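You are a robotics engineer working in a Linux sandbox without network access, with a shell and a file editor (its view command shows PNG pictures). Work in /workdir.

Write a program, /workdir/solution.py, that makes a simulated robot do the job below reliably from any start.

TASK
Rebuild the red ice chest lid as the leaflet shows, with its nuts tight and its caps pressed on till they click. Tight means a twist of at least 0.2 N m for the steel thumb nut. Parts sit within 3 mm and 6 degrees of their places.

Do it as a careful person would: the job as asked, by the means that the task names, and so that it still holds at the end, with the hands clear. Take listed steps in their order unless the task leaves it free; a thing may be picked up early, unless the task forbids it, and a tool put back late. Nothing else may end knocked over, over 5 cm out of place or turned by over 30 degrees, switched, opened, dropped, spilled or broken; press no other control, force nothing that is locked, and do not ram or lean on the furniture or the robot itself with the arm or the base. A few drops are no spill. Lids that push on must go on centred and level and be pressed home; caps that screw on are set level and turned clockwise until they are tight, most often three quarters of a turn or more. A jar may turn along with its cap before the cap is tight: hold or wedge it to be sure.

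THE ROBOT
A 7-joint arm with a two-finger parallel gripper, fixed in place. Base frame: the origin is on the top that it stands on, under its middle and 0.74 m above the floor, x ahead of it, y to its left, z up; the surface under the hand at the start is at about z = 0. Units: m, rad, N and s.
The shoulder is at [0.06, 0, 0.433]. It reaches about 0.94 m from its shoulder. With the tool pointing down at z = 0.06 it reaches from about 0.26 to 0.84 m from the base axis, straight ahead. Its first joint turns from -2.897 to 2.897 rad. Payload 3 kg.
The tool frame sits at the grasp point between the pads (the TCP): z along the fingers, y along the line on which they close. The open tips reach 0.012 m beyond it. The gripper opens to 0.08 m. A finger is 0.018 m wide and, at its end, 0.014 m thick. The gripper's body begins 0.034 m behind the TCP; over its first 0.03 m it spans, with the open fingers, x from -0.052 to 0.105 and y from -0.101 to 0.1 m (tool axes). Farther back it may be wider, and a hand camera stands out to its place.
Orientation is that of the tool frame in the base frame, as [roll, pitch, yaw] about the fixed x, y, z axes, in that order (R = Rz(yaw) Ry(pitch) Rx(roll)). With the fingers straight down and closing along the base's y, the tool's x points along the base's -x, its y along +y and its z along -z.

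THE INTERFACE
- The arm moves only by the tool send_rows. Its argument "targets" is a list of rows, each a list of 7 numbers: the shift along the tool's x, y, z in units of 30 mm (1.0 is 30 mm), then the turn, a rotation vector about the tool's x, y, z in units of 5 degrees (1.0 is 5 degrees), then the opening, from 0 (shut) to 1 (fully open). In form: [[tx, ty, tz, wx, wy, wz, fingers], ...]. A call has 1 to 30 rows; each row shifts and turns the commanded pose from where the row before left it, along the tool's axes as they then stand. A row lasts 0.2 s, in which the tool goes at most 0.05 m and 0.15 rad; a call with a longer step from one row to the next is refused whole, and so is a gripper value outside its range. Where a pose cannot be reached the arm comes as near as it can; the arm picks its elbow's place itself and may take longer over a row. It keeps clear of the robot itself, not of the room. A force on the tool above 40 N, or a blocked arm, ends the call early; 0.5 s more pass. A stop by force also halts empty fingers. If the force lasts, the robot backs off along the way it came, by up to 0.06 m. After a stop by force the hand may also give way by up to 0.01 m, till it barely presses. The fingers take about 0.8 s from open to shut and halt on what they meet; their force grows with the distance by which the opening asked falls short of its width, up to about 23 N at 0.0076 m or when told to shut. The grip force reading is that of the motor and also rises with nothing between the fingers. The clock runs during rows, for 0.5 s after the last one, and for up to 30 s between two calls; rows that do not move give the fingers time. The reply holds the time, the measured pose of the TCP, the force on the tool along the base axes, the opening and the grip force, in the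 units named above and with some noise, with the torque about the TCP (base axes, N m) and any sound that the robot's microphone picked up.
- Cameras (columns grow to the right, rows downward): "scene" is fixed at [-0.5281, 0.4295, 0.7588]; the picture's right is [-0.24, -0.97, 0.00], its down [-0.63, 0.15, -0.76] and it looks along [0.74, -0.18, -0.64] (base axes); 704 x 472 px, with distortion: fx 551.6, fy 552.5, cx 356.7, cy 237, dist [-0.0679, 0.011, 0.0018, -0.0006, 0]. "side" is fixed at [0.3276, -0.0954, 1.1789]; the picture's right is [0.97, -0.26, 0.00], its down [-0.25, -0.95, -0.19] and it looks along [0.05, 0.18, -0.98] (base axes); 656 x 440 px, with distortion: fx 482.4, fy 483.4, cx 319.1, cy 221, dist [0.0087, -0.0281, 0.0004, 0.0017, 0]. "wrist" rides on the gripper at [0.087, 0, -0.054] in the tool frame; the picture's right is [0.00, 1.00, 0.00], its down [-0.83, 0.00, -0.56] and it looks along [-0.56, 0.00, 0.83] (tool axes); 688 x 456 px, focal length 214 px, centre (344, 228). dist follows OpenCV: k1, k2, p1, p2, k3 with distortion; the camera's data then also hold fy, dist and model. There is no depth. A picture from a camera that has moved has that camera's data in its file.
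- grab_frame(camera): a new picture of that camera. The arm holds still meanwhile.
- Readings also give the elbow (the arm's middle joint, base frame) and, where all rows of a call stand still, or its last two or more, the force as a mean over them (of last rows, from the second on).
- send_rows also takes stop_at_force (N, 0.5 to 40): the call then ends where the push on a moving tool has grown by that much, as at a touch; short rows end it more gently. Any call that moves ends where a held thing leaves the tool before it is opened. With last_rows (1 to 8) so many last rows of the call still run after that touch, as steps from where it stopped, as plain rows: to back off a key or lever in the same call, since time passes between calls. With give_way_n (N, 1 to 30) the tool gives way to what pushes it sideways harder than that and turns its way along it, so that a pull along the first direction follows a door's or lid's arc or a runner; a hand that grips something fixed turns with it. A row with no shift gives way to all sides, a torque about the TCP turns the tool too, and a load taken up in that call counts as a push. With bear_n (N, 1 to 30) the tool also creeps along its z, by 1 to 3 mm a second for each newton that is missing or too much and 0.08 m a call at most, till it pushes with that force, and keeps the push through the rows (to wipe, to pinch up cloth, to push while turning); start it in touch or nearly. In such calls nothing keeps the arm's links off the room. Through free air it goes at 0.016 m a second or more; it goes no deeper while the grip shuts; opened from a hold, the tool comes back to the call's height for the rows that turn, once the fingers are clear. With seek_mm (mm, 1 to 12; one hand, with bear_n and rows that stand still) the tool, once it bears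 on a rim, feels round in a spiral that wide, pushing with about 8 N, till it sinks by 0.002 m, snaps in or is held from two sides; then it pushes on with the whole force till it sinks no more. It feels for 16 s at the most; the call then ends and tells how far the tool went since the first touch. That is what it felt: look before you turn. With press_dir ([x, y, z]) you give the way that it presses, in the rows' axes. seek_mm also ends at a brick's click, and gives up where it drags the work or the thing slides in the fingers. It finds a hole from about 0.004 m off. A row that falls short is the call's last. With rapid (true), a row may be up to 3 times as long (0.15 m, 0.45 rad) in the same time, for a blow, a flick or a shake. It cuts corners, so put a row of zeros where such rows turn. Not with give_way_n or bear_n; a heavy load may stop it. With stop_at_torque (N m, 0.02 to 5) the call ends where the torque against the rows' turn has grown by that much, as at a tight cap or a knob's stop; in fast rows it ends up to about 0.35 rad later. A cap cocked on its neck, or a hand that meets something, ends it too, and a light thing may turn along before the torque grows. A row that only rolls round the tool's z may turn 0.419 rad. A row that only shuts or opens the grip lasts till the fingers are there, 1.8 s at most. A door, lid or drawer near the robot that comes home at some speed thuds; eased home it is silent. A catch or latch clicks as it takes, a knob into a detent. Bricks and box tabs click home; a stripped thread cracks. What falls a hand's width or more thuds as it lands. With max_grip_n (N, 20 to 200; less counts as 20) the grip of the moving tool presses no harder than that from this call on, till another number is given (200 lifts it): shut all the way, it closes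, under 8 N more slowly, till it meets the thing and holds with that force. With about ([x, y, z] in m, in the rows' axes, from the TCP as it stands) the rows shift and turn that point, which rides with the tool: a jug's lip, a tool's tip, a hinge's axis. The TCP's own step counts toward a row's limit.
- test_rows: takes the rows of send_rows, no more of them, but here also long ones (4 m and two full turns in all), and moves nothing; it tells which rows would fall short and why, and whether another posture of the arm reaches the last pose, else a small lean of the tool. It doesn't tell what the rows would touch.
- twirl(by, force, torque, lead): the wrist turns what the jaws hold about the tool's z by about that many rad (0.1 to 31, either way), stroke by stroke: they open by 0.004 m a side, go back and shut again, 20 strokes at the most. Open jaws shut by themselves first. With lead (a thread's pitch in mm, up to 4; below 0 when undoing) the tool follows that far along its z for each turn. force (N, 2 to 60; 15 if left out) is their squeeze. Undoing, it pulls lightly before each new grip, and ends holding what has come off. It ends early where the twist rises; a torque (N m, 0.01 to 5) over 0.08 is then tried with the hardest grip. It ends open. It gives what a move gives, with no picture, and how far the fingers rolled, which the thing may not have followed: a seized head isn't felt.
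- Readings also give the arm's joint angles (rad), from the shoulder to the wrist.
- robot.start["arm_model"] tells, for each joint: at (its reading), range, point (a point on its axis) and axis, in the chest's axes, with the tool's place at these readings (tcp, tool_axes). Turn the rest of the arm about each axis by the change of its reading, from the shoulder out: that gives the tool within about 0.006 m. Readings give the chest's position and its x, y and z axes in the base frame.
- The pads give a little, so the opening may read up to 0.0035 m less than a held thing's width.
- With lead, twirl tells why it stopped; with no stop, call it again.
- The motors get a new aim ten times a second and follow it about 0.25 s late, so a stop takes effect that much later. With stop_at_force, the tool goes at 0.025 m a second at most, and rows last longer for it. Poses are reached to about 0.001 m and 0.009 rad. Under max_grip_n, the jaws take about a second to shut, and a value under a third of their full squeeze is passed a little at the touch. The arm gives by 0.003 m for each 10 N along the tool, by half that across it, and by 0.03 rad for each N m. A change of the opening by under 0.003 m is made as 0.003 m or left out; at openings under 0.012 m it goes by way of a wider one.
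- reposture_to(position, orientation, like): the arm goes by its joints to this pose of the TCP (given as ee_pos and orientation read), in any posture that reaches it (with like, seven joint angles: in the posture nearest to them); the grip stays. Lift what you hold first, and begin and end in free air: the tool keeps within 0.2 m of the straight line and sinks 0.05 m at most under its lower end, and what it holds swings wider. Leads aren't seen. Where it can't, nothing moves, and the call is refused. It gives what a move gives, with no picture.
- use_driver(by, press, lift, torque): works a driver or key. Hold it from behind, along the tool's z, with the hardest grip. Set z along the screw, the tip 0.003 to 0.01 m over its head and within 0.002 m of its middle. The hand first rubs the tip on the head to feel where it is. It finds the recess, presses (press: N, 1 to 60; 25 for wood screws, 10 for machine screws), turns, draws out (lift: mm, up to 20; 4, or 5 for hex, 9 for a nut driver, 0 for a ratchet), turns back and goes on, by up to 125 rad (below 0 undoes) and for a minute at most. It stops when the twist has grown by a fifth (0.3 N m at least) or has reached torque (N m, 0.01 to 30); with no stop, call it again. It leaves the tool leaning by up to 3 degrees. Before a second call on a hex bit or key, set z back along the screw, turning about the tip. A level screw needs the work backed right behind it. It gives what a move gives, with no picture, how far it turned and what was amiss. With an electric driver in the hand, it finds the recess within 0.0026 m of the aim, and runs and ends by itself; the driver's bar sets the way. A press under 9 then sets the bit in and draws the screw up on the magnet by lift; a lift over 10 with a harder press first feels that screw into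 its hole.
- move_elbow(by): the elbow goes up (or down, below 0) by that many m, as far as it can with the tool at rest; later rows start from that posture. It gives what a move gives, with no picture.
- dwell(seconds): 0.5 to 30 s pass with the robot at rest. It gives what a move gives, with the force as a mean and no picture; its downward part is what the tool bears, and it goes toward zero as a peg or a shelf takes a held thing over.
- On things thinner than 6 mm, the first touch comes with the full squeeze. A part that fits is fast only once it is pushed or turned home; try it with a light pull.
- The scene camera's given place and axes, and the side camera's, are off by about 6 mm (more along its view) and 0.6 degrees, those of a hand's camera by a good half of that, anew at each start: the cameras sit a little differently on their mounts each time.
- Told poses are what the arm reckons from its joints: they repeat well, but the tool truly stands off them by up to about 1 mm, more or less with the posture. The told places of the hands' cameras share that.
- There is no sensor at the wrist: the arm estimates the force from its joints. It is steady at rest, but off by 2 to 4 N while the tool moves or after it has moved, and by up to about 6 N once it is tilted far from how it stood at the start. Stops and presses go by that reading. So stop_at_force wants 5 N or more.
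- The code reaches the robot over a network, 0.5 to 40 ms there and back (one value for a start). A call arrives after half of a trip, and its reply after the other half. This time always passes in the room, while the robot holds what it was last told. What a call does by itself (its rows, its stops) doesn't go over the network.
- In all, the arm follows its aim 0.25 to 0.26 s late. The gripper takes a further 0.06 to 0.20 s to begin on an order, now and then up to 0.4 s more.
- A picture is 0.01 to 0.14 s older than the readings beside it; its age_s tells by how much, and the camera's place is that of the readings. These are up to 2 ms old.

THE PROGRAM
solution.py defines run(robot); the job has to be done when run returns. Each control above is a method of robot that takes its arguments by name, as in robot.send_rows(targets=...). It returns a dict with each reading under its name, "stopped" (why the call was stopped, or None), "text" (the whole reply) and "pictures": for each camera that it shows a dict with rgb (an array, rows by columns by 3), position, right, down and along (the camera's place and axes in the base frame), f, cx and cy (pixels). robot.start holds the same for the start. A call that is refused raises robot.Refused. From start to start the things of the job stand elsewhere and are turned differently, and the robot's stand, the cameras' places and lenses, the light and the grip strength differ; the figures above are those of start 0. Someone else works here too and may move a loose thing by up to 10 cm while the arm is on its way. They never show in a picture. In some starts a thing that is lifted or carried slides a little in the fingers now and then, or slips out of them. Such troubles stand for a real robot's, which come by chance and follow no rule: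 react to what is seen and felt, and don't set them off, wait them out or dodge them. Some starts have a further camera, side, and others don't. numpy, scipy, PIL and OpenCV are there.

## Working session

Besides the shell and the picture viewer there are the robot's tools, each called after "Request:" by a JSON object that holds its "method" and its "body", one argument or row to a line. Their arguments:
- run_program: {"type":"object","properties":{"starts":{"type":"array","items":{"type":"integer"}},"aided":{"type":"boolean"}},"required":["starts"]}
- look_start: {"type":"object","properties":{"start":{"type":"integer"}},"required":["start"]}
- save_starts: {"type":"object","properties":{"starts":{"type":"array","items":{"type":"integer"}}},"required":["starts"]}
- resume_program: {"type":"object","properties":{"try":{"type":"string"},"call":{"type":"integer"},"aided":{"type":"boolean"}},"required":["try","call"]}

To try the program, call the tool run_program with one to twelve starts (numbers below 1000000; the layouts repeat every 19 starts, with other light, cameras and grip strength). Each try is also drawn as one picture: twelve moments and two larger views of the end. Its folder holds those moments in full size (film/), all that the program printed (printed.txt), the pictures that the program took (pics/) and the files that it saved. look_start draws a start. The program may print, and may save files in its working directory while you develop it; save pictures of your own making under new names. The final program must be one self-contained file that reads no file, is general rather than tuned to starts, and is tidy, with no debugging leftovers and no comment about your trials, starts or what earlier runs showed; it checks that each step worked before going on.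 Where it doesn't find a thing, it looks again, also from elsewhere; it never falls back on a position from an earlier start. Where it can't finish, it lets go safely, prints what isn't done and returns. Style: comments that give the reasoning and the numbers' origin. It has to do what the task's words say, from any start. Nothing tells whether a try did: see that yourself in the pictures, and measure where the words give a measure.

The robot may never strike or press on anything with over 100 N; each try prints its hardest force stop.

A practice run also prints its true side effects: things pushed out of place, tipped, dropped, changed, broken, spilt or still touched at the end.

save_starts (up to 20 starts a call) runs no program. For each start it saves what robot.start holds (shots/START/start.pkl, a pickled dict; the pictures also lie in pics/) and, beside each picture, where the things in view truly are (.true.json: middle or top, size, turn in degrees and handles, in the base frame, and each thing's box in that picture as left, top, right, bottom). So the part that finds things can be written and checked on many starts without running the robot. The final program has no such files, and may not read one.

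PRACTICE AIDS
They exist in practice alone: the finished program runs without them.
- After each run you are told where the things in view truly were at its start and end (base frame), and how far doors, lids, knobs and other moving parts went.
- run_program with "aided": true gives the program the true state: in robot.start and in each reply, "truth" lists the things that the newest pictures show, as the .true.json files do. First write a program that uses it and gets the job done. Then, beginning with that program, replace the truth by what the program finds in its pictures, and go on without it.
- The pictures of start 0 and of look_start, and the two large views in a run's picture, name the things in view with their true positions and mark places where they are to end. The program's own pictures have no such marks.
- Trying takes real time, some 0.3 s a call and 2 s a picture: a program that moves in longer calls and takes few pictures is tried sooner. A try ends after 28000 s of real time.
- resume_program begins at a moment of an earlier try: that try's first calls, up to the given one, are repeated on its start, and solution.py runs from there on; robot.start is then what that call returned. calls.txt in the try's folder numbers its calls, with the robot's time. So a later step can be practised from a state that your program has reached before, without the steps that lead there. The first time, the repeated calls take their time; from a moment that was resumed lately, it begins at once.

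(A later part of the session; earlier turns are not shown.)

```bash
cd /workdir; sed -n 291,530p dev/src/60_hands.py
```

```text
        arm.set_fingers(reach.opening)
        arm.travel(hover, reach.way.posture)
        self.inspect(part, self.eyes.snap())
        goal = part.pose @ grip.pose
        if not PERIOD[kind]:
            goal[:3, :3] = hover[:3, :3]
        if (part.kind != kind or part.pose[:3, 2] @ upward < 0 or differ(goal, reach.way.poses[-1]) > 0.03
                or arm.hand_gap(goal[None], reach.opening, boxes)[0] < -1.5 * MM):
            return False
        self.way_out = [goal @ shift(z=-self.HOVER)]
        stopped = arm.move(goal @ shift(z=-0.035))
        for force in (self.TOUCH, 1.5 * self.TOUCH) * (not stopped):   # the first stop may be a false one
            if arm.move(goal, stop_at_force=force) in (None, OUT_OF_REACH):
                break
        if np.linalg.norm(arm.pose[:3, 3] - goal[:3, 3]) > (5 * MM if arm.told(OUT_OF_REACH) else 2.5 * MM):
            arm.vain.append(goal)
            raise self.missed(part, f"the fingers did not get down to the {kind}")
        if self.has_moved(part):
            self.back_out()
            return False
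        self.shut(kind)
        gripped = arm.pose
        if not self.feels(kind, grip):
            width = arm.opening
            arm.set_fingers(reach.opening)
            raise self.missed(part, f"the fingers closed to {width / MM:.0f} mm on the {kind}")
        if part.awry and arm.move(shift(z=15 * MM) @ arm.aim, step=0.004, stop_at_force=9) and not arm.dropped:
            arm.set_fingers(reach.opening)
            raise self.missed(part, f"the {kind} is stuck")
        self.bench.loose = [other for other in self.bench.loose if other is not part]
        self.grip, self.origin = grip, part.pose
        self.hold(Part(kind, in_hand(part.pose, gripped, grip), 1.0))
        if way := self.lifting(self.bench.held, arm.aim, grip, boxes):
            self.way_out = list(way.poses[-2::-1])
        self.carefully(self.back_out())
        return True

    def take(self, plan):
        """Pick what `plan()` gives; plan anew if it gives nothing yet, or if a close look changes the plan."""
        for _ in range(20):
            if (reach := plan()) and self.pick(reach):
                return
        raise Trouble("no part could be taken")

    # -- setting down --

    def plan_place(self, places, held, grip, prices=0.0):
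        """The cheapest Way that sets the held part down in one of the poses, or None."""
        return self.arm.way_in([place @ inverse(held.pose) for place in places], min(WIDE, grip.width + 6 * MM),
                               self.bench.obstacles(held), held.spheres, self.LIFT, prices)

    def bring(self, way):
        """Carry the held part along a way until it is over the end."""
        self.arm.travel(way.poses[0], way.posture)
        self.way_out = list(way.poses[-2::-1])
        self.carefully(self.arm.move(*way.poses[1:-1], step=0.02, stop_at_force=15))

    def let_go(self):
        """Ease off first, or the fingertips would be pressed onto whatever bears the part."""
        self.arm.move(shift(z=1.2 * MM) @ self.arm.aim)
        self.arm.set_fingers(self.grip.width + 6 * MM)
        self.hold(None)

    def set_down(self, way, part):
        """Carry the held part along a Way and lower it till it touches; it should then lie as `part` says."""
        arm, goal = self.arm, way.poses[-1]
        self.bring(way)
        self.carefully(arm.move(shift(z=min(15 * MM, arm.aim[2, 3] - goal[2, 3])) @ goal))
        # The first stop may be a false one. The heavy shell sags in the grip, and so touches early.
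        for _ in range(2):
            if arm.pose[2, 3] > goal[2, 3] + (8 if part.kind in WHOLE and arm.reading["stopped"] else 2) * MM:
                arm.move(shift(z=-1 * MM) @ goal, step=0.003, stop_at_force=self.TOUCH)
                self.carefully()
        self.let_go()
        # A level leg would take the part along: leave straight upward wherever the stand allows.
        upward = [shift(z=z) @ arm.aim for z in np.linspace(self.LIFT, 0.01, 5)]
        if np.isfinite(arm.postures([upward], arm.opening, self.bench.furniture())[1][0]):
            self.way_out = upward[:1]
        if self.grip.rough:
            self.bench.strays.append(part)
        elif part.kind in WHOLE:
            self.bench.shell = part.pose
        else:
            self.bench.loose.append(part)
        self.back_out()
        self.eyes.round_up()

    def free_places(self, kind, yaws, boxes, margin):
        """Poses in which a part would lie on bare table, `margin` off the boxes."""
        body = SHAPES[kind].spheres
        body = body[body[:, 2] < 6 * MM]
        places = np.array([level(*spot[:2], heading(self.bench.frame) + yaw)
                           for spot, yaw in product(self.eyes.table_points(0.03), yaws)])
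        places = places[self.bench.is_table(carry(places, body[:, :3]))]
        return places[clearance(boxes + STAND, carry(places, body[:, :3]), body[:, 3]) > margin]

    def awkwardness(self, part, spots):
        """How hard the part would be to take at each spot: for walls, neighbours and the arm's reach."""
        cramped = np.min([box.distance(spots + (0, 0, 0.08)) for box in self.bench.furniture() + STAND], 0)
        crowded = np.min([box.distance(spots) for box in self.bench.obstacles(part)], 0) - part.shape.radius
        stretch = np.abs(np.linalg.norm(spots[:, :2] - AXIS, axis=1) - 0.48)
        return 10 * (np.maximum(0, 0.125 - cramped) + np.maximum(0, 0.03 - crowded) + np.maximum(0, stretch - 0.18))

    def put_aside(self, onward=lambda grip: 0.0):
        """Set the held part down on a free spot near by, from which it can be taken in a good grip."""
        arm, bench, held, rough = self.arm, self.bench, self.bench.held, self.grip.rough
        yaws = np.arange(0, 360, 30) * DEG
        places = self.free_places(held.kind, yaws if PERIOD[held.kind] else (0,), bench.obstacles() + bench.reserved,
                                  0.024 if rough else 0.015)
        spots = places[:, :3, 3]
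        price = np.linalg.norm(spots[:, :2] - arm.pose[:2, 3], axis=1) + self.awkwardness(held, spots)
        # Each spot is tried in all its free turns; the place that the part came from comes last.
        choices = [places[(spots == spot).all(1)] for spot in dict.fromkeys(map(tuple, spots[np.argsort(price)]))][:12]
        if not PERIOD[held.kind]:
            choices = [[choice[0] @ turn(z=yaw) for yaw in yaws] for choice in choices]
        rests = [pose for _, pose in releases(held.kind, self.grip)[:24:3]] if rough else [np.eye(4)]
        for rest, choice in product(rests, choices):
            if way := self.plan_place(choice @ rest, held, self.grip):
                part = Part(held.kind, choice[way.choice], 1.0)
                if (reach := self.plan_pick(part, onward)) and reach.way.cost < self.REGRIP:
                    return self.set_down(way, part)
        if way := self.plan_place([self.origin], held, self.grip):
            return self.set_down(way, Part(held.kind, self.origin, 1.0))
        raise Trouble(f"there is no free spot for the {held.kind}")

    def clear(self, in_way, areas=()):
        """Move all parts that are `in_way` to places outside the areas; gives whether any was moved."""
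        kept, moved = self.bench.reserved, False
        self.bench.reserved, self.depth = kept + list(areas), self.depth + 1
        try:
            for _ in range(30):
                if not (parts := list(filter(in_way, self.bench.loose))):
                    break
                reach, moved = self.plan_any(parts), True
                if reach and self.pick(reach):
                    self.put_aside()
        except Blocked as trouble:
            note(trouble)
        finally:
            self.bench.reserved, self.depth = kept, self.depth - 1
        return moved

    def make_way(self, part, onward):
        """Move the parts that block the hand's way to a part, or the lift after it; gives whether any was moved."""
        near = [other for other in self.bench.loose if other is not part and apart(other.pose, part.pose) < 0.4]
        if self.depth > 2 or not (reach := self.plan_pick(part, onward, near)):
            return False
        reach = self.plan_pick(part, onward, [other for other in near if self.plan_pick(other)]) or reach
        body = Part(part.kind, reach.grip.held)
        down, up = (np.concatenate([np.linspace(a, b, 8) for a, b in zip(way.poses, way.poses[1:])])
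                    for way in (reach.way, reach.lift))

        def blocks(other):
            boxes = [other.box(3 * MM)]
            return other is not part and apart(other.pose, part.pose) > 5 * MM and min(
                clearance(boxes, carry(poses, shape[:, :3]), shape[:, 3]).min() - margin for poses, shape, margin in (
                    (down, hand_spheres(reach.opening), 0), (up, hand_spheres(reach.grip.width + 6 * MM), 0),
                    (up[:-7], body.spheres, 0), (up[:1], body.spheres, 6 * MM))) < 0

        return self.clear(blocks, [body.within(pose).box(0.06) for pose in reach.lift.poses])

    def stands(self, spots, boxes):
        """The dozen best pairs of poses that bring the shut fingers down on one of the spots."""
        touches, prices = touches_at(spots)
        gaps = self.arm.hand_gap(touches, 0, boxes, table=False)
        prices = prices + 100 * np.maximum(0, 8 * MM - gaps)
        order = [k for k in np.argsort(prices) if gaps[k] > 0][:200]
        ways = np.array([[touch @ shift(z=-self.HOVER), touch] for touch in touches[order]]).reshape(-1, 2, 4, 4)
        costs = self.arm.postures(ways, 0, boxes)[1] + prices[order]
        return ways[[k for k in np.argsort(costs)[:12] if np.isfinite(costs[k])]]

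    def strokes(self, part, moves, boxes):
        """Ways to set the shut fingers to a part, each with a stroke and the move that this should make.

        Hard parts follow fingertips that stand on them. Foam clings to the table as it does to the
        tips, and follows only part of the way: it is better pushed from behind.
        """
        soft = "foam" in part.kind
        for move in moves if soft else ():
            line = part.pose[:3, 3] + (0, 0, 6 * MM) - np.arange(0, 0.09, 1 * MM)[:, None] * unit(move)
            yield self.stands(line[part.box().distance(line) > 12 * MM][:15:7], boxes + [part.box()]), move, move
        ways = self.stands(carry(part.pose, np.array(TOPS[part.kind]) * MM), boxes)
        for move in moves:
            yield ways, move * (1 + soft), move

    def plan_drag(self, part):
        """The Way by which the shut fingers slide a part to where it can be taken, or toward there; or None."""
        boxes, body = self.bench.obstacles(part), part.spheres
        moves = np.array([(far * np.cos(angle), far * np.sin(angle), 0)
                          for far, angle in product((0.03, 0.06, 0.09), np.arange(0, 360, 15) * DEG)])
        # On its way the part must come no closer to anything than it is now, or than 5 mm.
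        swept = body[:, :3] + np.linspace(0, moves, 9, axis=1)[:, :, None]
        gaps = clearance(boxes + STAND, swept, body[:, 3])
        moves = moves[(gaps.min(1) > min(gaps[0, 0], 5 * MM) - 0.5 * MM) & self.bench.is_table(swept[:, -1])]
        price = self.awkwardness(part, part.pose[:3, 3] + moves) + np.linalg.norm(moves, axis=1)
        fallback, now = None, self.awkwardness(part, part.pose[None, :3, 3])
        for ways, stroke, move in self.strokes(part, moves[np.argsort(price)[:20]], boxes):
            paths = np.array([[hover, touch, shift(*stroke / 2) @ touch, shift(*stroke) @ touch, shift(*stroke) @ hover]
                              for hover, touch in ways]).reshape(-1, 5, 4, 4)
            postures, costs = self.arm.postures(paths, 0, boxes)
            if np.isfinite(costs).any():
                best = np.argmin(costs + np.arange(len(costs)) / 10)
                way = Way(costs[best], paths[best], postures[best])
                if self.plan_pick(Part(part.kind, shift(*move) @ part.pose), ignoring=[part]):
                    return way
                if fallback is None and self.awkwardness(part, part.pose[None, :3, 3] + move) < now:
                    fallback = way
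        return fallback

    def drag(self, part):
        """Slide a flat part that cannot be gripped where it lies; gives whether there was a way to.

        The fingertips go 2 mm lower than their spot, which on top of a part presses with about 5 N.
        """
        arm, before = self.arm, part.pose
        way = self.plan_drag(part) if part.kind in TOPS and not part.awry else None
        if way is None:
            return False
        arm.set_fingers(0)
        arm.travel(way.poses[0], way.posture)
        self.inspect(part, self.eyes.snap())
        if differ(part.pose, before) > 0.02:
            return True
        hover, touch, middle, end, _ = shift(*part.pose[:3, 3] - before[:3, 3]) @ way.poses
        self.way_out, above = [hover], shift(z=4 * MM) @ touch
        if arm.move(above @ shift(z=-0.03)) or arm.move(above, stop_at_force=8):
            arm.vain.append(touch)
            raise Missing(f"the fingers did not get down to the {part.kind}", part.pose)
        arm.move(shift(z=-2 * MM) @ touch, step=0.002)
        arm.move(shift(z=-2 * MM) @ end, step=0.005, stop_at_force=15)
        self.way_out = [shift(*(0, 0, 6 * MM) + 3 * MM * unit((touch - end)[:3, 3])) @ arm.aim, arm.aim @ shift(z=-self.HOVER)]
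        self.back_out()
        arm.set_fingers(WIDE)
        self.eyes.search(shift(*(middle - touch)[:3, 3]) @ part.pose, 0.09)
        return True
```

```bash
cd /workdir; sed -n 1,260p dev/src/70_job.py
```

```text
# ---------------------------------------------------------------------------
# The leaflet's steps.
# ---------------------------------------------------------------------------

PLATE_TOP = DECK + 8 * MM    # of a hinge leaf or the latch catch on the deck
FLANGE_TOP = DECK + 4 * MM   # of the liner's ends
PITCH = 1 * MM               # of the studs' thread
THREAD = 5.7 * MM            # a nut that rests on its stud has this far to go

# The leaflet's order, with each part's seat in the shell's frame.
STEPS = ([Part("long foam" if length > 0.08 else "short foam", shift(x, 0, POCKET_FLOOR)) for x, length in POCKETS]
         + [Part(kind, shift(*stud, DECK)) for kind, stud in zip(("hinge", "hinge", "latch"), STUDS)]
         + [Part("nut", shift(*stud, PLATE_TOP)) for stud in STUDS]
         + [Part("liner", shift(z=DECK))]
         + [Part("cap", shift(*post, FLANGE_TOP)) for post in POSTS])


@dataclass
class Fit:
    """How a kind of part goes into its seat. Heights are in mm above the seat."""
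    touch: float     # it first meets its pocket, stud or posts here,
    short: float     # is let go here,
    entered: float   # or here at the highest;
    face: float      # then the fingertips press on a face this high,
    fingers: float   # this far apart,
    force: float     # with this force (N)


FOAM_FIT, PLATE_FIT = Fit(18, 3.5, 9, 30.5, 20, 6), Fit(17, 0, 4, 8, 12, 8)
FITS = {"long foam": FOAM_FIT, "short foam": FOAM_FIT, "hinge": PLATE_FIT, "latch": PLATE_FIT,
        "nut": Fit(9, THREAD / MM, 8, 18, 12, 11), "liner": Fit(17, 0, 12, 31, 0, 10), "cap": Fit(13, 3, 8, 17, 0, 25)}


class Job:
    def __init__(self, robot):
        self.bench = Bench()
        self.arm = Arm(robot, self.bench.obstacles)
        self.eyes = Eyes(self.arm, self.bench)
        self.hands = Hands(self.arm, self.bench, self.eyes)

    # -- planning --

    def placed(self, seat):
        """The part in its seat, in the base frame."""
        return seat.within(self.bench.shell)

    def plan_mount(self, seat, held_pose, grip):
        """The cheapest Way that brings a part, held like this, to where it is let go; or None."""
        pose, prices = self.placed(seat).pose @ shift(z=FITS[seat.kind].short * MM), 0.0
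        places = [pose @ turn(z=yaw) for yaw in np.arange(0, 2 * np.pi - 0.01, PERIOD[seat.kind] or 15 * DEG)]
        if seat.kind == "nut":   # only an upright hand with 40 degrees of room can turn it
            if held_pose[2, 2] > -0.99:
                return None
            boxes, opening = self.bench.obstacles(), grip.width + 8 * MM
            postures, costs = self.arm.postures([[place @ inverse(held_pose)] for place in places], opening, boxes)
            rooms = [sum(self.arm.rolling_room(q, opening, boxes)) if np.isfinite(cost) else 0
                     for q, cost in zip(postures, costs)]
            prices = np.array([8 / min(room, 29) if room >= 4 else np.inf for room in rooms])
        return self.hands.plan_place(places, Part(seat.kind, held_pose), grip, prices)

    def onward(self, seat):
        """For Hands.plan_pick: what it costs to get to a seat with a part in a grip."""
        known = {}

        def cost(grip):
            key = tuple((grip.held if PERIOD[seat.kind] else grip.held[:, 2:]).round(3).ravel())
            if key not in known:
                way = self.plan_mount(seat, grip.held, grip)
                known[key] = way.cost if way else Hands.REGRIP
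            return known[key]
        return cost

    def hardship(self, shell):
        """The cost of the worst seat, were the shell in this pose."""
        bench, worst = self.bench, 0.0
        before = bench.shell, bench.mounted, bench.loose
        try:
            for count, seat in enumerate(STEPS):
                bench.shell, bench.mounted, bench.loose = shell, STEPS[:count], []
                onward, best = self.onward(seat), Hands.REGRIP
                for grip in sorted(grips_for(seat.kind), key=lambda grip: grip.price):
                    if best > max(worst, grip.price + 0.5) and grip.price < 3:
                        best = min(best, grip.price + onward(grip))
                note("hardship", seat.kind, round(best, 1))
                worst = max(worst, best)
                if worst >= Hands.REGRIP:
                    break
        finally:
            bench.shell, bench.mounted, bench.loose = before
        return worst

    def onward_to(self, kind, places, prices=0.0):
        """For Hands.plan_pick: what it costs to set the whole shell or lid down in one of the places."""
        def cost(grip):
            way = self.hands.plan_place(places, Part(kind, grip.held), grip, prices)
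            return way.cost if way else Hands.REGRIP
        return cost

    def choose_site(self):
        """A place for the shell where the hand gets at every seat, with the fewest parts in the way."""
        bench = self.bench
        places = self.hands.free_places("shell", np.arange(0, 360, 45) * DEG, bench.obstacles(*bench.loose), 0.02)
        work = carry(places, np.c_[np.vstack([STUDS, POSTS]), np.full(7, 0.1)])
        cramped = np.min([box.distance(work) for box in bench.furniture() + STAND], (0, 2))
        stretch = np.abs(np.linalg.norm(work[..., :2] - AXIS, axis=-1) - 0.5).max(1)
        brink = carry(inverse(bench.frame), work)[..., 1].min(1) - bench.bounds[1]
        spots = np.array([part.pose[:3, 3] for part in bench.loose])
        sizes = np.array([part.shape.radius for part in bench.loose])
        blocking = np.array([Part("shell", place).box(0.015).distance(spots) < sizes for place in places])
        price = (blocking @ (1 + 20 * sizes) + 60 * np.maximum(0, 0.125 - cramped) + 60 * np.maximum(0, stretch - 0.18)
                 + 40 * np.maximum(0, 0.12 - brink) + np.linalg.norm(places[:, :2, 3] - bench.nest[:2, 3], axis=1))
        home = self.onward_to("lid", *self.landings())
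        loose, bench.loose = bench.loose, []
        try:
            for place in places[np.argsort(price)[:20]]:
                moves = ((Part("shell", bench.nest), self.onward_to("shell", [place])), (Part("lid", place), home))
                reaches = (self.hands.plan_pick(*move) for move in moves)
                note("site", (inverse(bench.frame) @ place)[:2, 3], heading(inverse(bench.frame) @ place) / DEG)
                if all(reach and reach.way.cost < Hands.REGRIP for reach in reaches) and self.hardship(place) < 4:
                    return place
        finally:
            bench.loose = loose
        raise Trouble("there is no place where the arm can work on the shell")

    def plan_push(self, side):
        """The Way by which the shut fingers push the lid into its nest from a side, or None.

        `side` is a unit vector in the nest's frame. The fingertips pass just over the 12 mm cleat,
        from 45 mm out to 2 mm beyond where the opposite cleat stops the lid.
        """
        bench, paths = self.bench, []
        inward, outward = np.arctan2(-side[1], -side[0]) / DEG, bench.nest[:3, :3] @ side
        for along, (yaw, tilt) in product((0, -20, 20), ((0, 30), (0, 15), (0, 0), (0, 43), (180, 0), (180, -15))):
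            lead = TIP * abs(np.sin(tilt * DEG)) + FINGER * np.cos(tilt * DEG)
            x, y, _ = side * (SHELL_SIZE + lead - 3 * MM) / MM + np.cross(side, (0, 0, along))
            end = bench.nest @ Grip(x, y, 15, inward + yaw, 0, 0, tilt).pose
            paths.append([shift(*outward * 0.045 + (0, 0, Hands.LIFT)) @ end, shift(*outward * 0.045) @ end, end])
        boxes = bench.furniture() + [box for seat in STEPS for box in seat.within(bench.nest @ shift(z=0.016)).boxes()]
        postures, costs = self.arm.postures(paths, 0, boxes)
        costs += 100 * np.maximum(0, 12 * MM - self.arm.hand_gap(np.array(paths)[:, -1], 0, [], table=False))
        best = np.argmin(costs + np.arange(len(costs)) / 20)
        return Way(costs[best], np.array(paths[best]), postures[best]) if np.isfinite(costs[best]) else None

    def landings(self):
        """Places, with prices, in which the lid rests on two cleats and can be pushed off them."""
        xs, ys = ([sign for sign in (-1, 1) if self.plan_push(sign * axis)] for axis in np.eye(3)[:2])
        offsets = np.array([(x * off, y * off, 9) for x, y, off in product(xs, ys, (8, 16, 26))]).reshape(-1, 3) * MM
        return [self.bench.nest @ shift(*offset) for offset in offsets], 10 * np.abs(offsets[:, 0])

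    # -- fetching --

    def candidates(self, kind):
        """The likeliest parts of a kind; failing those, unchecked ones that may have been taken amiss."""
        bench = self.bench
        if kind in WHOLE:
            return [Part(kind, bench.shell, 1.0)]
        likely = sorted([part for part in bench.loose if part.merit > 0.25], key=lambda part: -part.merit)
        wanted = NEEDED[kind] - sum(part.kind == kind for part in bench.mounted)
        rivals = next(rivals for rivals in RIVALS if kind in rivals)
        return ([part for part in likely if part.kind == kind][:wanted]
                or [part for part in likely if part.kind in rivals and part.merit < 1])

    def plan_fetch(self, kind, onward):
        """For Hands.take: the cheapest Reach for a part of a kind; or None, after a step toward one."""
        arm, hands, eyes = self.arm, self.hands, self.eyes
        if not self.candidates(kind):
            arm.set_fingers(WIDE)
            eyes.survey([])
        if not self.candidates(kind):   # it may have been knocked over, or lie on the lid
            eyes.hunt(Part(kind, self.bench.shell))
        if not (parts := self.candidates(kind)):
            raise Trouble(f"no {kind} was found")
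        if parts[0].kind == kind:
            return hands.plan_any(parts, onward)
        if reach := hands.plan_any(parts):
            arm.travel(reach.way.poses[0], reach.way.posture)
            hands.inspect(reach.part, eyes.snap())
        return None

    def fetch(self, seat):
        """Get a part into the hand, in a grip that serves for its seat; gives the Way there."""
        hands = self.hands
        hands.clear(lambda part: part.awry)
        for _ in range(8):
            onward = self.onward(seat)
            hands.take(lambda: self.plan_fetch(seat.kind, onward))
            if not hands.grip.rough and (way := self.plan_mount(seat, self.bench.held.pose, hands.grip)):
                return way
            hands.put_aside(onward)
        raise Trouble(f"the {seat.kind}'s seat is out of reach")

    # -- mounting --

    def line_up(self, seat, way):
        """Bring the held part over its seat, and give the correction that a last picture asks for."""
        bench, hands = self.bench, self.hands
        for again in (False, True):
            hands.bring(way)
            shell = bench.shell_in(self.eyes.snap(), self.placed(seat).pose[:3, 3])
            if shell is not None:
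                return way, shell @ inverse(bench.shell)
            if again or seat.kind == "liner":   # it hides most of the shell, which was measured just before
                return way, np.eye(4)
            hands.carefully(hands.back_out())
            self.eyes.follow_shell()
            if not (way := self.plan_mount(seat, bench.held.pose, hands.grip)):
                raise Trouble(f"the {seat.kind}'s seat is out of reach")

    def insert(self, kind, goal):
        """Lower the held part into its seat; if it catches, push harder and then feel for the way in."""
        arm, hands, fit = self.arm, self.hands, FITS[kind]

        def height():
            hands.carefully()
            note("down", (arm.pose[:3, 3] - goal[:3, 3]) / MM)
            return (arm.pose[2, 3] - goal[2, 3]) / MM

        above = min((fit.touch - fit.short + 4) * MM, arm.aim[2, 3] - goal[2, 3])
        hands.carefully(arm.move(shift(z=above) @ goal, step=0.015))
        end = goal if kind == "cap" or "foam" in kind else shift(z=-1.5 * MM) @ goal
        arm.move(end, step=0.003, stop_at_force=Hands.TOUCH)
        if height() > 1.5:
            arm.move(shift(z=2 * MM) @ arm.aim)
            arm.move(end, step=0.003, stop_at_force=10)
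        for radius in (3, 6):
            if height() > 2:
                arm.call("send_rows", targets=[[0] * 6 + [arm.fingers / WIDE]] * 5, bear_n=10, seek_mm=radius,
                         press_dir=(-arm.pose[2, :3]).tolist())
                arm.aim = arm.pose
        # A round part that has gone 7 mm aside has slid down beside its stud or post.
        if not -6 < height() < fit.entered - fit.short or (not PERIOD[kind] and apart(arm.pose, goal) > 7 * MM):
            raise Trouble(f"the {kind} did not go into its seat")

    def press(self, part, snaps=-1):
        """Press on a part with the fingertips; gives how far it stands above its seat, in mm.

        It is pressed harder once more if it stands high, or if no more than `snaps` have been heard.
        """
        arm, fit = self.arm, FITS[part.kind]
        top = carry(part.pose, [(0, 0, fit.face * MM)])[0]
        lowest = carry(arm.aim, [(-FINGER * np.clip(arm.aim[2, 0] / 0.1, -1, 1), 0, TIP)])[0]
        room = max(part.shape.height, fit.touch * MM) + (fit.entered + 3 - fit.face) * MM
        clear = shift(z=top[2] + room - lowest[2]) @ arm.aim
        # As near the middle of the face as the robot's stand allows.
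        starts = np.array([shift(*(top - lowest)[:2] * share) @ clear for share in (1, 0.75, 0.5, 0.25, 0)])
        start = starts[np.argmax(np.append(arm.hand_gap(starts[:-1], fit.fingers * MM, []) > 0, True))]
        goal = shift(z=-room) @ start
        arm.move(clear)
        arm.set_fingers(fit.fingers * MM)
        arm.move(start)
        for force in (fit.force, 1.4 * fit.force):
            # The arm gives by 0.3 mm for each newton, so the rows have to aim that much deeper.
            arm.move(shift(z=-(0.4 * force - 0.4) * MM) @ goal, step=0.002, stop_at_force=force)
            height = (arm.pose[2, 3] - goal[2, 3]) / MM
            note("pressed", (arm.pose[:3, 3] - goal[:3, 3]) / MM)
            if height < 1.8 and arm.snaps > snaps:
                break
        arm.move(start, clear)
        arm.set_fingers(self.hands.grip.width + 8 * MM)
        return height
```

```bash
cd /workdir; sed -n 261,520p dev/src/70_job.py; cat dev/src/80_run.py
```

```text
    def turning_room(self, opening):
        """How far the hand can roll back and forth round a nut, 290 degrees in all at most."""
        arm, step, ends = self.arm, 10 * DEG, []
        for way, count in zip((-1, 1), arm.rolling_room(arm.joints, opening, self.bench.obstacles())):
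            low, high = 0, count + 1   # the robot knows best where its own body stops it
            while high - low > 1:
                middle = count if high > count else (low + high) // 2
                low, high = (middle, high) if arm.can_roll(way * middle * step) else (low, middle)
            ends.append(way * low * step)
        excess = max(0, ends[1] - ends[0] - 290 * DEG)
        return ends[0] + excess / 2, ends[1] - excess / 2

    def shell_turned(self, stud):
        """Whether a new picture shows the shell turned clockwise about a stud."""
        bench, view, pivot = self.bench, self.eyes.snap(), shift(*stud)
        for angle in np.arange(0, -22, -7) * DEG:
            fit = EdgeFit([view], bench.shell_edges, pivot @ turn(z=angle) @ inverse(pivot) @ bench.shell,
                          (2 * MM, 2 * MM, 0.5 * MM, 0, 0, 4 * DEG), bright=True, pivot=pivot)
            if fit.support > 0.7 and fit.count > 15:
                note("turned", round(fit.support, 2), fit.count, heading(inverse(bench.shell) @ fit.pose) / DEG)
                if heading(inverse(bench.shell) @ fit.pose) > -2.5 * DEG:
                    return False
                bench.shell = shift(z=-fit.pose[2, 3]) @ fit.pose
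                return True
        note("turned?", round(fit.support, 2), fit.count)
        return False

    def screw_down(self, goal, way_left):
        """Turn a nut, which has `way_left` to its seat, stroke by stroke until it is tight.

        It seats after 5.7 to 7 turns, as the thread takes up to a turn to catch. From then on the
        fingers slip on it, at 0.3 to 0.5 N m, or a shell that stands free turns along, at about as
        much. Such a shell is therefore watched after every 10 degrees of the last turns.
        """
        arm, hands, bench = self.arm, self.hands, self.bench
        opening, start = hands.grip.width + 8 * MM, arm.aim
        back, forth = self.turning_room(opening)
        note("room", back / DEG, forth / DEG)
        if forth - back < 25 * DEG:
            arm.vain.append(goal)
            raise Trouble("the hand has no room to turn the nut")
        hands.hold(None)
        free, nearly = apart(bench.shell, bench.nest) > 0.02, THREAD / PITCH - 0.3
        angle, turns, twists, tight = 0.0, (THREAD - way_left) / PITCH, 0, False

        def roll_to(target, sink=0.0, **options):
            nonlocal angle
            stopped = arm.roll(target - angle, sink, **options)
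            if stopped:   # rows turn one way only, so the angle lies between the two ends
                low = min(angle, target) - 0.3
                target = low + (heading(inverse(start) @ arm.aim) - low) % (2 * np.pi)
            angle = target
            return stopped

        for _ in range(150):
            arm.set_fingers(opening)
            roll_to(back, arm.aim[2, 3] - goal[2, 3] + min(turns * PITCH, THREAD - 1 * MM))
            hands.shut("nut")
            if not hands.feels("nut", hands.grip):
                bench.strays.append(Part("nut", shift(*arm.pose[:3, 3])))
                raise Trouble("the nut came off its stud")
            stopped = None
            while angle < forth - 1 * DEG and not (stopped or tight):
                before, step = angle, max(10 * DEG, (nearly - turns) * 2 * np.pi) if free else np.inf
                stopped = roll_to(min(forth, angle + step), stop_at_torque=0.3)
                turns += (angle - before) / (2 * np.pi)
                tight = free and (stopped or turns > nearly) and self.shell_turned(goal[:3, 3])
            # The joints' friction can pass for a twist in one stroke, and a weak grip may never show one.
            twists = twists + 1 if stopped else 0
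            note("turns", round(turns, 2), twists)
            if tight or (turns > nearly + 1.6 and twists > 1) or turns > nearly + 3:
                break
        else:
            raise Trouble("the nut would not turn")
        arm.set_fingers(opening)
        roll_to(0.0)

    def is_seated(self, seat, views):
        """Whether the pictures show the part in its seat, to the task's 3 mm and 6 degrees."""
        bench, part = self.bench, self.placed(seat)
        deck = Box(SHELL_SIZE * (-1, -1, 0), SHELL_SIZE - (0, 0, 1 * MM), bench.shell)
        fit = fit_part(views, part, 4 * MM, [deck])
        change = inverse(part.pose) @ fit.pose
        note("verify", seat.kind, round(fit.support, 2), fit.count, change[:2, 3] / MM, heading(change) / DEG)
        return fit.support > 0.45 and fit.count > 15 and apart(fit.pose, part.pose) < 3 * MM and abs(heading(change)) < 6 * DEG

    def confirm(self, seat):
        """Count a part as mounted if pictures show it so. Nuts and caps have been felt and heard."""
        bench, eyes = self.bench, self.eyes
        bench.mounted.append(seat)
        self.arm.set_fingers(WIDE)
        views = self.persist(eyes.follow_shell, 2)
        spot = self.placed(seat).middle
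        if PERIOD[seat.kind] and not (self.is_seated(seat, views)
                                      or self.is_seated(seat, eyes.look_round(spot, spot[None], (0.12, 0.12)))):
            bench.mounted.remove(seat)
            bench.strays.append(self.placed(seat))
            raise Trouble(f"the {seat.kind} does not show in its seat")
        eyes.portraits = views

    def install(self, seat, way):
        arm, hands, snaps = self.arm, self.hands, self.arm.snaps
        way, change = self.line_up(seat, way)
        goal, part = change @ way.poses[-1], self.placed(seat).within(change)
        self.insert(seat.kind, goal)
        part.pose[:2, 3] += (arm.pose[:2, 3] - goal[:2, 3]) * (apart(arm.pose, goal) > 1.5 * MM)
        if seat.kind == "nut":
            start = arm.aim
            self.screw_down(goal, THREAD)
            if 1.8 < (height := self.press(part)) < 8:
                arm.move(start)
                self.screw_down(goal, min(height * MM, THREAD))
                height = self.press(part)
        else:
            hands.let_go()
            height = self.press(part, snaps if seat.kind == "cap" else -1)
        hands.back_out()
        if not (arm.snaps > snaps or abs(height) < 1.8 if seat.kind == "cap" else abs(height) < 3):
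            self.bench.strays.append(part)
            raise Trouble(f"the {seat.kind} stands {height:.0f} mm off its seat")

    def fell_into(self, seat):
        """Whether a part that was found after some trouble lies in the seat after all."""
        pose = self.placed(seat).pose
        for part in self.bench.loose if PERIOD[seat.kind] else ():
            if part.kind == seat.kind and min(differ(part.pose @ turn(z=k * PERIOD[seat.kind]), pose) for k in (0, 1)) < 7 * MM:
                self.bench.loose.remove(part)
                return True
        return False

    # -- moving the whole --

    def move_whole(self, kind, places, prices=0.0):
        """Carry the shell or the lid to the handiest of the places; gives that place."""
        hands = self.hands
        hands.take(lambda: self.plan_fetch(kind, self.onward_to(kind, places, prices)))
        way = hands.plan_place(places, self.bench.held, hands.grip, prices)
        if way is None:
            raise Trouble(f"the {kind}'s place is out of reach")
        hands.set_down(way, Part(kind, places[way.choice]))
        return places[way.choice]

    def push_home(self, landing):
        """Push the lid off the two cleats that it has landed on, and see that it lies in its nest."""
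        arm, hands, bench = self.arm, self.hands, self.bench
        offset = (inverse(bench.nest) @ landing)[:3, 3]
        arm.set_fingers(0)
        for axis in (1, 0):
            way = self.plan_push(np.sign(offset) * np.eye(3)[axis])
            if way is None:
                raise Trouble("the lid cannot be pushed into its nest")
            arm.travel(way.poses[0], way.posture)
            hands.way_out = list(way.poses[-2::-1])
            if arm.move(way.poses[1], stop_at_force=10):
                raise Trouble("the fingers did not get down beside the lid")
            arm.move(way.poses[2], step=0.004, stop_at_force=18)
            hands.back_out()
        arm.set_fingers(WIDE)
        views = self.eyes.look_round((*bench.nest[:2, 3], DECK), carry(bench.nest, RIM[::4, 0]), (0.17, 0.17))
        fit = EdgeFit(views, bench.shell_edges, bench.nest, (2.5 * MM, 2.5 * MM, 0, 0, 0, 1 * DEG), bright=True)
        note("home", round(fit.support, 2), fit.count, fit.change * fit.spread / MM)
        if fit.support < 0.48 or differ(fit.pose, bench.nest) > 4 * MM:   # a lid left on a cleat gets 0.36 at most
            raise Trouble("the lid does not lie in its nest")
        bench.shell = bench.nest

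    # -- the job as a whole --

    def recover(self, trouble):
        """Get the hand free and empty, and look for whatever has gone astray."""
        arm, hands, bench, eyes = self.arm, self.hands, self.bench, self.eyes
        if held := bench.held:
            hands.shut(held.kind)
            if not hands.feels(held.kind, hands.grip):
                hands.hold(None)
                fallen = held.within(arm.pose)
                if held.kind in WHOLE:
                    bench.shell = level(*fallen.pose[:2, 3], heading(fallen.pose))
                else:
                    bench.strays.append(fallen)
        hands.back_out()
        if bench.held:
            hands.carefully()
            seat = next((seat for seat in STEPS if seat.kind == held.kind and seat not in bench.mounted), None)
            hands.put_aside(self.onward(seat) if seat else lambda grip: 0.0)
        arm.set_fingers(WIDE)
        eyes.round_up()
        if isinstance(trouble, Missing):
            eyes.search(trouble.place)
        if held:
            eyes.follow_shell()

    def persist(self, step, tries=10):
        """Do a step, and after any trouble tidy up and try again."""
        trouble = None
        for _ in range(tries):
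            try:
                if trouble:
                    self.recover(trouble)
                return step()
            except Trouble as caught:
                trouble = caught
                say(f"{trouble}; trying again")
        raise trouble

    def mount(self, seat):
        def step():
            if seat not in self.bench.mounted:
                if not self.fell_into(seat):
                    self.install(seat, self.fetch(seat))
                self.confirm(seat)
        self.persist(step)

    def vacate(self, area):
        """Move all parts off an area."""
        def inside(part):
            return part.awry or area.distance(part.spheres[:, :3]).min() < 4 * MM
        self.hands.clear(inside)

    def endangered(self):
        """The small parts that the hand could hardly get at once the lid has grown."""
        bench = self.bench
        near = [part for part in bench.loose if not PERIOD[part.kind] and apart(part.pose, bench.shell) < 0.25]
        bench.mounted = STEPS
        reaches = [self.hands.plan_pick(part, ignoring=bench.loose) for part in near]
        bench.mounted = []
        return [part for part, reach in zip(near, reaches) if reach is None or reach.way.cost > 3]

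    def rebuild(self):
        """Follow the leaflet. Where the robot's stand overhangs the nest, the work is done beside it."""
        bench, hands, eyes = self.bench, self.hands, self.eyes
        eyes.survey(eyes.find_shell())
        eyes.portraits = self.persist(eyes.follow_shell)
        bench.reserved.append(Part("lid", bench.nest).box(0.04))
        cramped = self.hardship(bench.nest) >= Hands.REGRIP
        if cramped:
            site = self.choose_site()
            area = Part("lid", site).box(0.015)
            bench.reserved.append(area)
            self.persist(lambda: self.vacate(area))
            self.persist(lambda: self.move_whole("shell", [site]))
            eyes.portraits = self.persist(eyes.follow_shell)
        self.persist(lambda: hands.clear(self.endangered().__contains__))
        for seat in STEPS:
            self.mount(seat)
        if cramped:
            landing = self.persist(lambda: self.move_whole("lid", *self.landings()))
            self.persist(lambda: self.push_home(landing), 4)

    def finish(self):
        """Leave the hand empty, open and well clear of the work."""
        arm, hands, bench = self.arm, self.hands, self.bench
        hands.back_out()
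        if bench.held and hands.feels(bench.held.kind, hands.grip):
            hands.put_aside()
        hands.hold(None)
        arm.set_fingers(WIDE)
        if bench.shell is not None:
            poses = self.eyes.aims((*bench.shell[:2, 3], DECK), (0.32,))
            self.eyes.look(poses, np.maximum(poses[:, 2, 3] - 0.18, 0))

    def undone(self):
        left = [seat.kind for seat in STEPS if seat not in self.bench.mounted]
        if self.bench.shell is not None and apart(self.bench.shell, self.bench.nest) > 0.01:
            left.append("the lid back in its nest")
        return left


def run(robot):
    job = Job(robot)
    try:
        job.rebuild()
    except Trouble as trouble:
        print(f"Stopped, because {trouble}. Not done: {', '.join(job.undone()) or 'the last check'}.")
    else:
        print("The lid is rebuilt.")
    try:
        job.finish()
    except Trouble as trouble:
        print(f"The hand could not withdraw: {trouble}.")
```

```bash
cd /workdir; cat dev/replay.py; cat dev/t_dry.py; cat dev/ed.py; cat dev/ln.sh; for s in 76 88 92 81; do echo "== $s"; grep -n "##" runs/024_start$s/log.txt | head -8; done
```

```text
"""A Job in the state that a run had at one of its troubles."""
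from t_dry import *
from data import Run
def job_at(name,k,layout):
    R=Run(name); s=R.d['end'] if k is None else R.d['troubles'][k]
    r=Fake(layout); job=Job(r); b,a=job.bench,job.arm
    b.frame,b.nest,b.shell,b.leaflet,b.bounds=(s[x] for x in ('frame','nest','shell','leaflet','bounds'))
    b.wood=np.unpackbits(s['wood']).reshape(len(b.LINE),-1).astype(bool)
    b.loose=[Part(*p) for p in s['loose']]; b.mounted=[STEPS[i] for i in s['mounted']]
    a.reading=dict(s['reading'],text='',stopped=None); a.aim=r.aim=a.pose; r.q=a.joints; r.op=a.opening
    if s['held']: job.hands.hold(Part(*s['held'],1.0))
    print(s.get('why'),'bounds',b.bounds); return job,R
"""Planner-level dry run: a kinematic robot and perfect sight."""
from t_lay import *
from t_pick import LEAF, desc
import sol, traceback, types
T0=time.process_time()
def log(*w): print(f"[{time.process_time()-T0:4.0f}s]",*w,flush=True)
class Fake:
    class Refused(Exception): pass
    def __init__(s,n):
        s.start=pickle.load(open(f'/workdir/shots/{n}/start.pkl','rb')); s.k=Kinematics(s.start); s.q=np.array(s.start['joint angles']); s.aim=tool_pose(s.start); s.op=0.08; s.calls=0
    def reply(s,stopped=None,text=''):
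        s.calls+=1
        return {'ee_pos':s.aim[:3,3].tolist(),'orientation':Rotation.from_matrix(s.aim[:3,:3]).as_euler('xyz').tolist(),'joint angles':s.q.tolist(),'opening':s.op,'stopped':stopped,'text':text}
    def send_rows(s,targets,**k):
        for r in targets:
            g=s.aim@shift(*np.array(r[:3])*0.03)@turn(*np.array(r[3:6])*5*DEG)
            q,ok=s.k.solve(g[None],s.q[None],20,0.0)
            if not ok[0]:
                log('   row out of reach',g[:3,3]); return s.reply(None,'out of reach')
            s.q,s.aim=q[0],g
            s.op=r[6]*0.08 if r[6]>0 else s.width
        return s.reply()
    width=0.0
    def reposture_to(s,position,orientation,like):
        s.aim=tool_pose(dict(ee_pos=position,orientation=orientation)); s.q=np.array(like); return s.reply()
    def test_rows(s,targets): return {'text':'every row is in reach'}
def dry(n,seed=None):
    r=Fake(n); job=Job(r); b,e,h,a=job.bench,job.eyes,job.hands,job.arm; pose=LAY[n]
    def loc(p): return f"({', '.join(f'{v:.3f}' for v in (inverse(b.frame)@p)[:2,3])}, {heading(inverse(b.frame)@p)/DEG:.0f})"
    def find_shell():
        b.frame=b.nest=b.shell=level(pose[0],pose[1],pose[2]*DEG); b.bounds=[0.62,-0.375,0.43]
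        x,y,an=LEAF.get(n,(0,0.332,0)); b.leaflet=b.frame@level(x,y,an*DEG)@shift(y=-0.0965)
        b.loose=[Part(KIND[t['name']],true_pose(t),1) for t in things(n) if t['name'] in KIND]
        for kind,need in NEEDED.items():
            have=sum(p.kind==kind for p in b.loose)
            if have<need: log('   not in the start pictures:',kind,need-have)
        X,Y=np.meshgrid(b.LINE,b.LINE); b.wood=(X<0.62)&(X>-0.8)&(Y>-0.375)&(Y<0.43)
        for p in b.loose+[Part('shell',b.shell)]:
            P=carry(b.frame,np.stack([X,Y,0*X+0.002],-1)); b.wood&=p.box(0.005).distance(P)>0
        return []
    e.find_shell=find_shell; e.survey=lambda v:None; e.snap=lambda:types.SimpleNamespace(tool=a.aim,posture=a.joints)
    def follow():
        v=e.look_round((*b.shell[:2,3],DECK),carry(b.shell,RIM[::4,0]),(0.17,0.22))
        if len(v)<2: log('   follow_shell views',len(v))
        return v
    e.follow_shell=follow; e.search=lambda *k:None; e.hunt=lambda s:s.merit==1 and b.loose.append(s)
    b.shell_in=lambda v,n:b.shell; h.has_moved=lambda p:False; job.is_seated=lambda *k:True; job.shell_turned=lambda s:True
    h.inspect=lambda p,v:None
    pick,shut,set_down,drag,mount=h.pick,h.shut,h.set_down,h.drag,job.mount
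    def pick2(reach):
        r.width=reach.grip.width
        if reach.way.cost>3 or h.depth: log('  '*h.depth,'  pick',desc(reach),loc(reach.part.pose))
        return pick(reach)
    def set_down2(way,part): log('  '*h.depth,'  set down',part.kind,loc(part.pose)); set_down(way,part)
    def drag2(part):
        way=h.plan_drag(part) if PERIOD[part.kind] and part.kind not in WHOLE else None
        log('   drag',part.kind,loc(part.pose),way and (inverse(b.frame)[:3,:3]@(way.poses[3]-way.poses[1])[:3,3]).round(3),way and way.poses[1][2,3].round(3))
        if way: part.pose=shift(*(way.poses[3]-way.poses[1])[:3,3]*(0.22 if 'foam' in part.kind and way.poses[1][2,3]>0.035 else 0.9))@part.pose
        return bool(way)
    def mount2(seat):
        if not job.candidates(seat.kind): b.mounted.append(seat); return
        mount(seat)
    def press(part,snaps=-1): a.set_fingers(h.grip.width+0.008); return 0
    def screw(goal,left): h.hold(None)
    def push(landing): log('   push',(inverse(b.nest)@landing)[:3,3]*1e3); b.shell=b.nest
    h.pick,h.set_down,h.drag,job.mount,job.press,job.screw_down,job.push_home=pick2,set_down2,drag2,mount2,press,screw,push
    sol.say=lambda *w:log('  !!',*w)
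    sol.note=lambda *w: log('   #',*w) if w[0]=='site' or isinstance(w[0],Trouble) else None
    log('layout',n)
    try: job.rebuild(); log('DONE',n,r.calls)
    except Trouble as t: log('FAILED',n,t,job.undone())
    except Exception: traceback.print_exc()
    return job
if __name__=='__main__':
    for n in map(int,sys.argv[1:]): dry(n)
def sub(path, old, new, count=1):
    path='/workdir/dev/src/'+path if not path.startswith('/') else path
    s=open(path).read()
    assert s.count(old)>=1, (path, old)
    open(path,'w').write(s.replace(old,new,count))
def between(path, a, b, new):
    path='/workdir/dev/src/'+path
    s=open(path).read(); i=s.index(a); j=s.index(b,i) if b else len(s)
    open(path,'w').write(s[:i]+new+s[j:])
#!/bin/bash
# ln.sh run from to : shows lines from..to of a log
sed -n "$2,$3p" /workdir/runs/$1/log.txt | python3 -c "
import sys,re
for l in sys.stdin:
    l=re.sub(r'-?\d+\.\d{5,}(e-\d+)?', lambda m: '%.3f'%float(m.group()), l.rstrip())
    l=l.replace(\"the commanded pose now lies on the row's line, as far along as the tool got\",'').replace('the force on the tool changed by as much as was asked','FORCE').replace('the commanded pose is now the measured one','').replace('send_rows','rows').replace('reposture_to','repo').replace(', ',',').replace('-0.0,','0,').replace('0.0,','0,')
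    print(l[:${4:-230}])
"
== 76
117:##  the long foam stands 9 mm off its seat; trying again
460:##  the long foam's seat is out of reach; trying again
767:##  the long foam's seat is out of reach; trying again
826:##  the long foam slipped out of the fingers; trying again
1158:##  the long foam's seat is out of reach; trying again
1465:##  the long foam's seat is out of reach; trying again
1774:##  the long foam's seat is out of reach; trying again
2081:##  the long foam's seat is out of reach; trying again
== 88
115:##  the long foam stands 9 mm off its seat; trying again
156:##  the long foam is not where it was seen; trying again
498:##  the long foam's seat is out of reach; trying again
805:##  the long foam's seat is out of reach; trying again
1112:##  the long foam's seat is out of reach; trying again
1419:##  the long foam's seat is out of reach; trying again
1726:##  the long foam's seat is out of reach; trying again
2033:##  the long foam's seat is out of reach; trying again
== 92
114:##  the long foam stands 9 mm off its seat; trying again
471:##  the long foam's seat is out of reach; trying again
778:##  the long foam's seat is out of reach; trying again
1086:##  the long foam's seat is out of reach; trying again
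1393:##  the long foam's seat is out of reach; trying again
1700:##  the long foam's seat is out of reach; trying again
2007:##  the long foam's seat is out of reach; trying again
2314:##  the long foam's seat is out of reach; trying again
== 81
973:##  the fingers did not get down to the nut; trying again
993:##  the fingers did not get down to the nut; trying again
1016:##  there is no free spot for the nut; trying again
1019:##  there is no free spot for the nut; trying again
1022:##  there is no free spot for the nut; trying again
1025:##  there is no free spot for the nut; trying again
1028:##  there is no free spot for the nut; trying again
1031:##  there is no free spot for the nut; trying again
```

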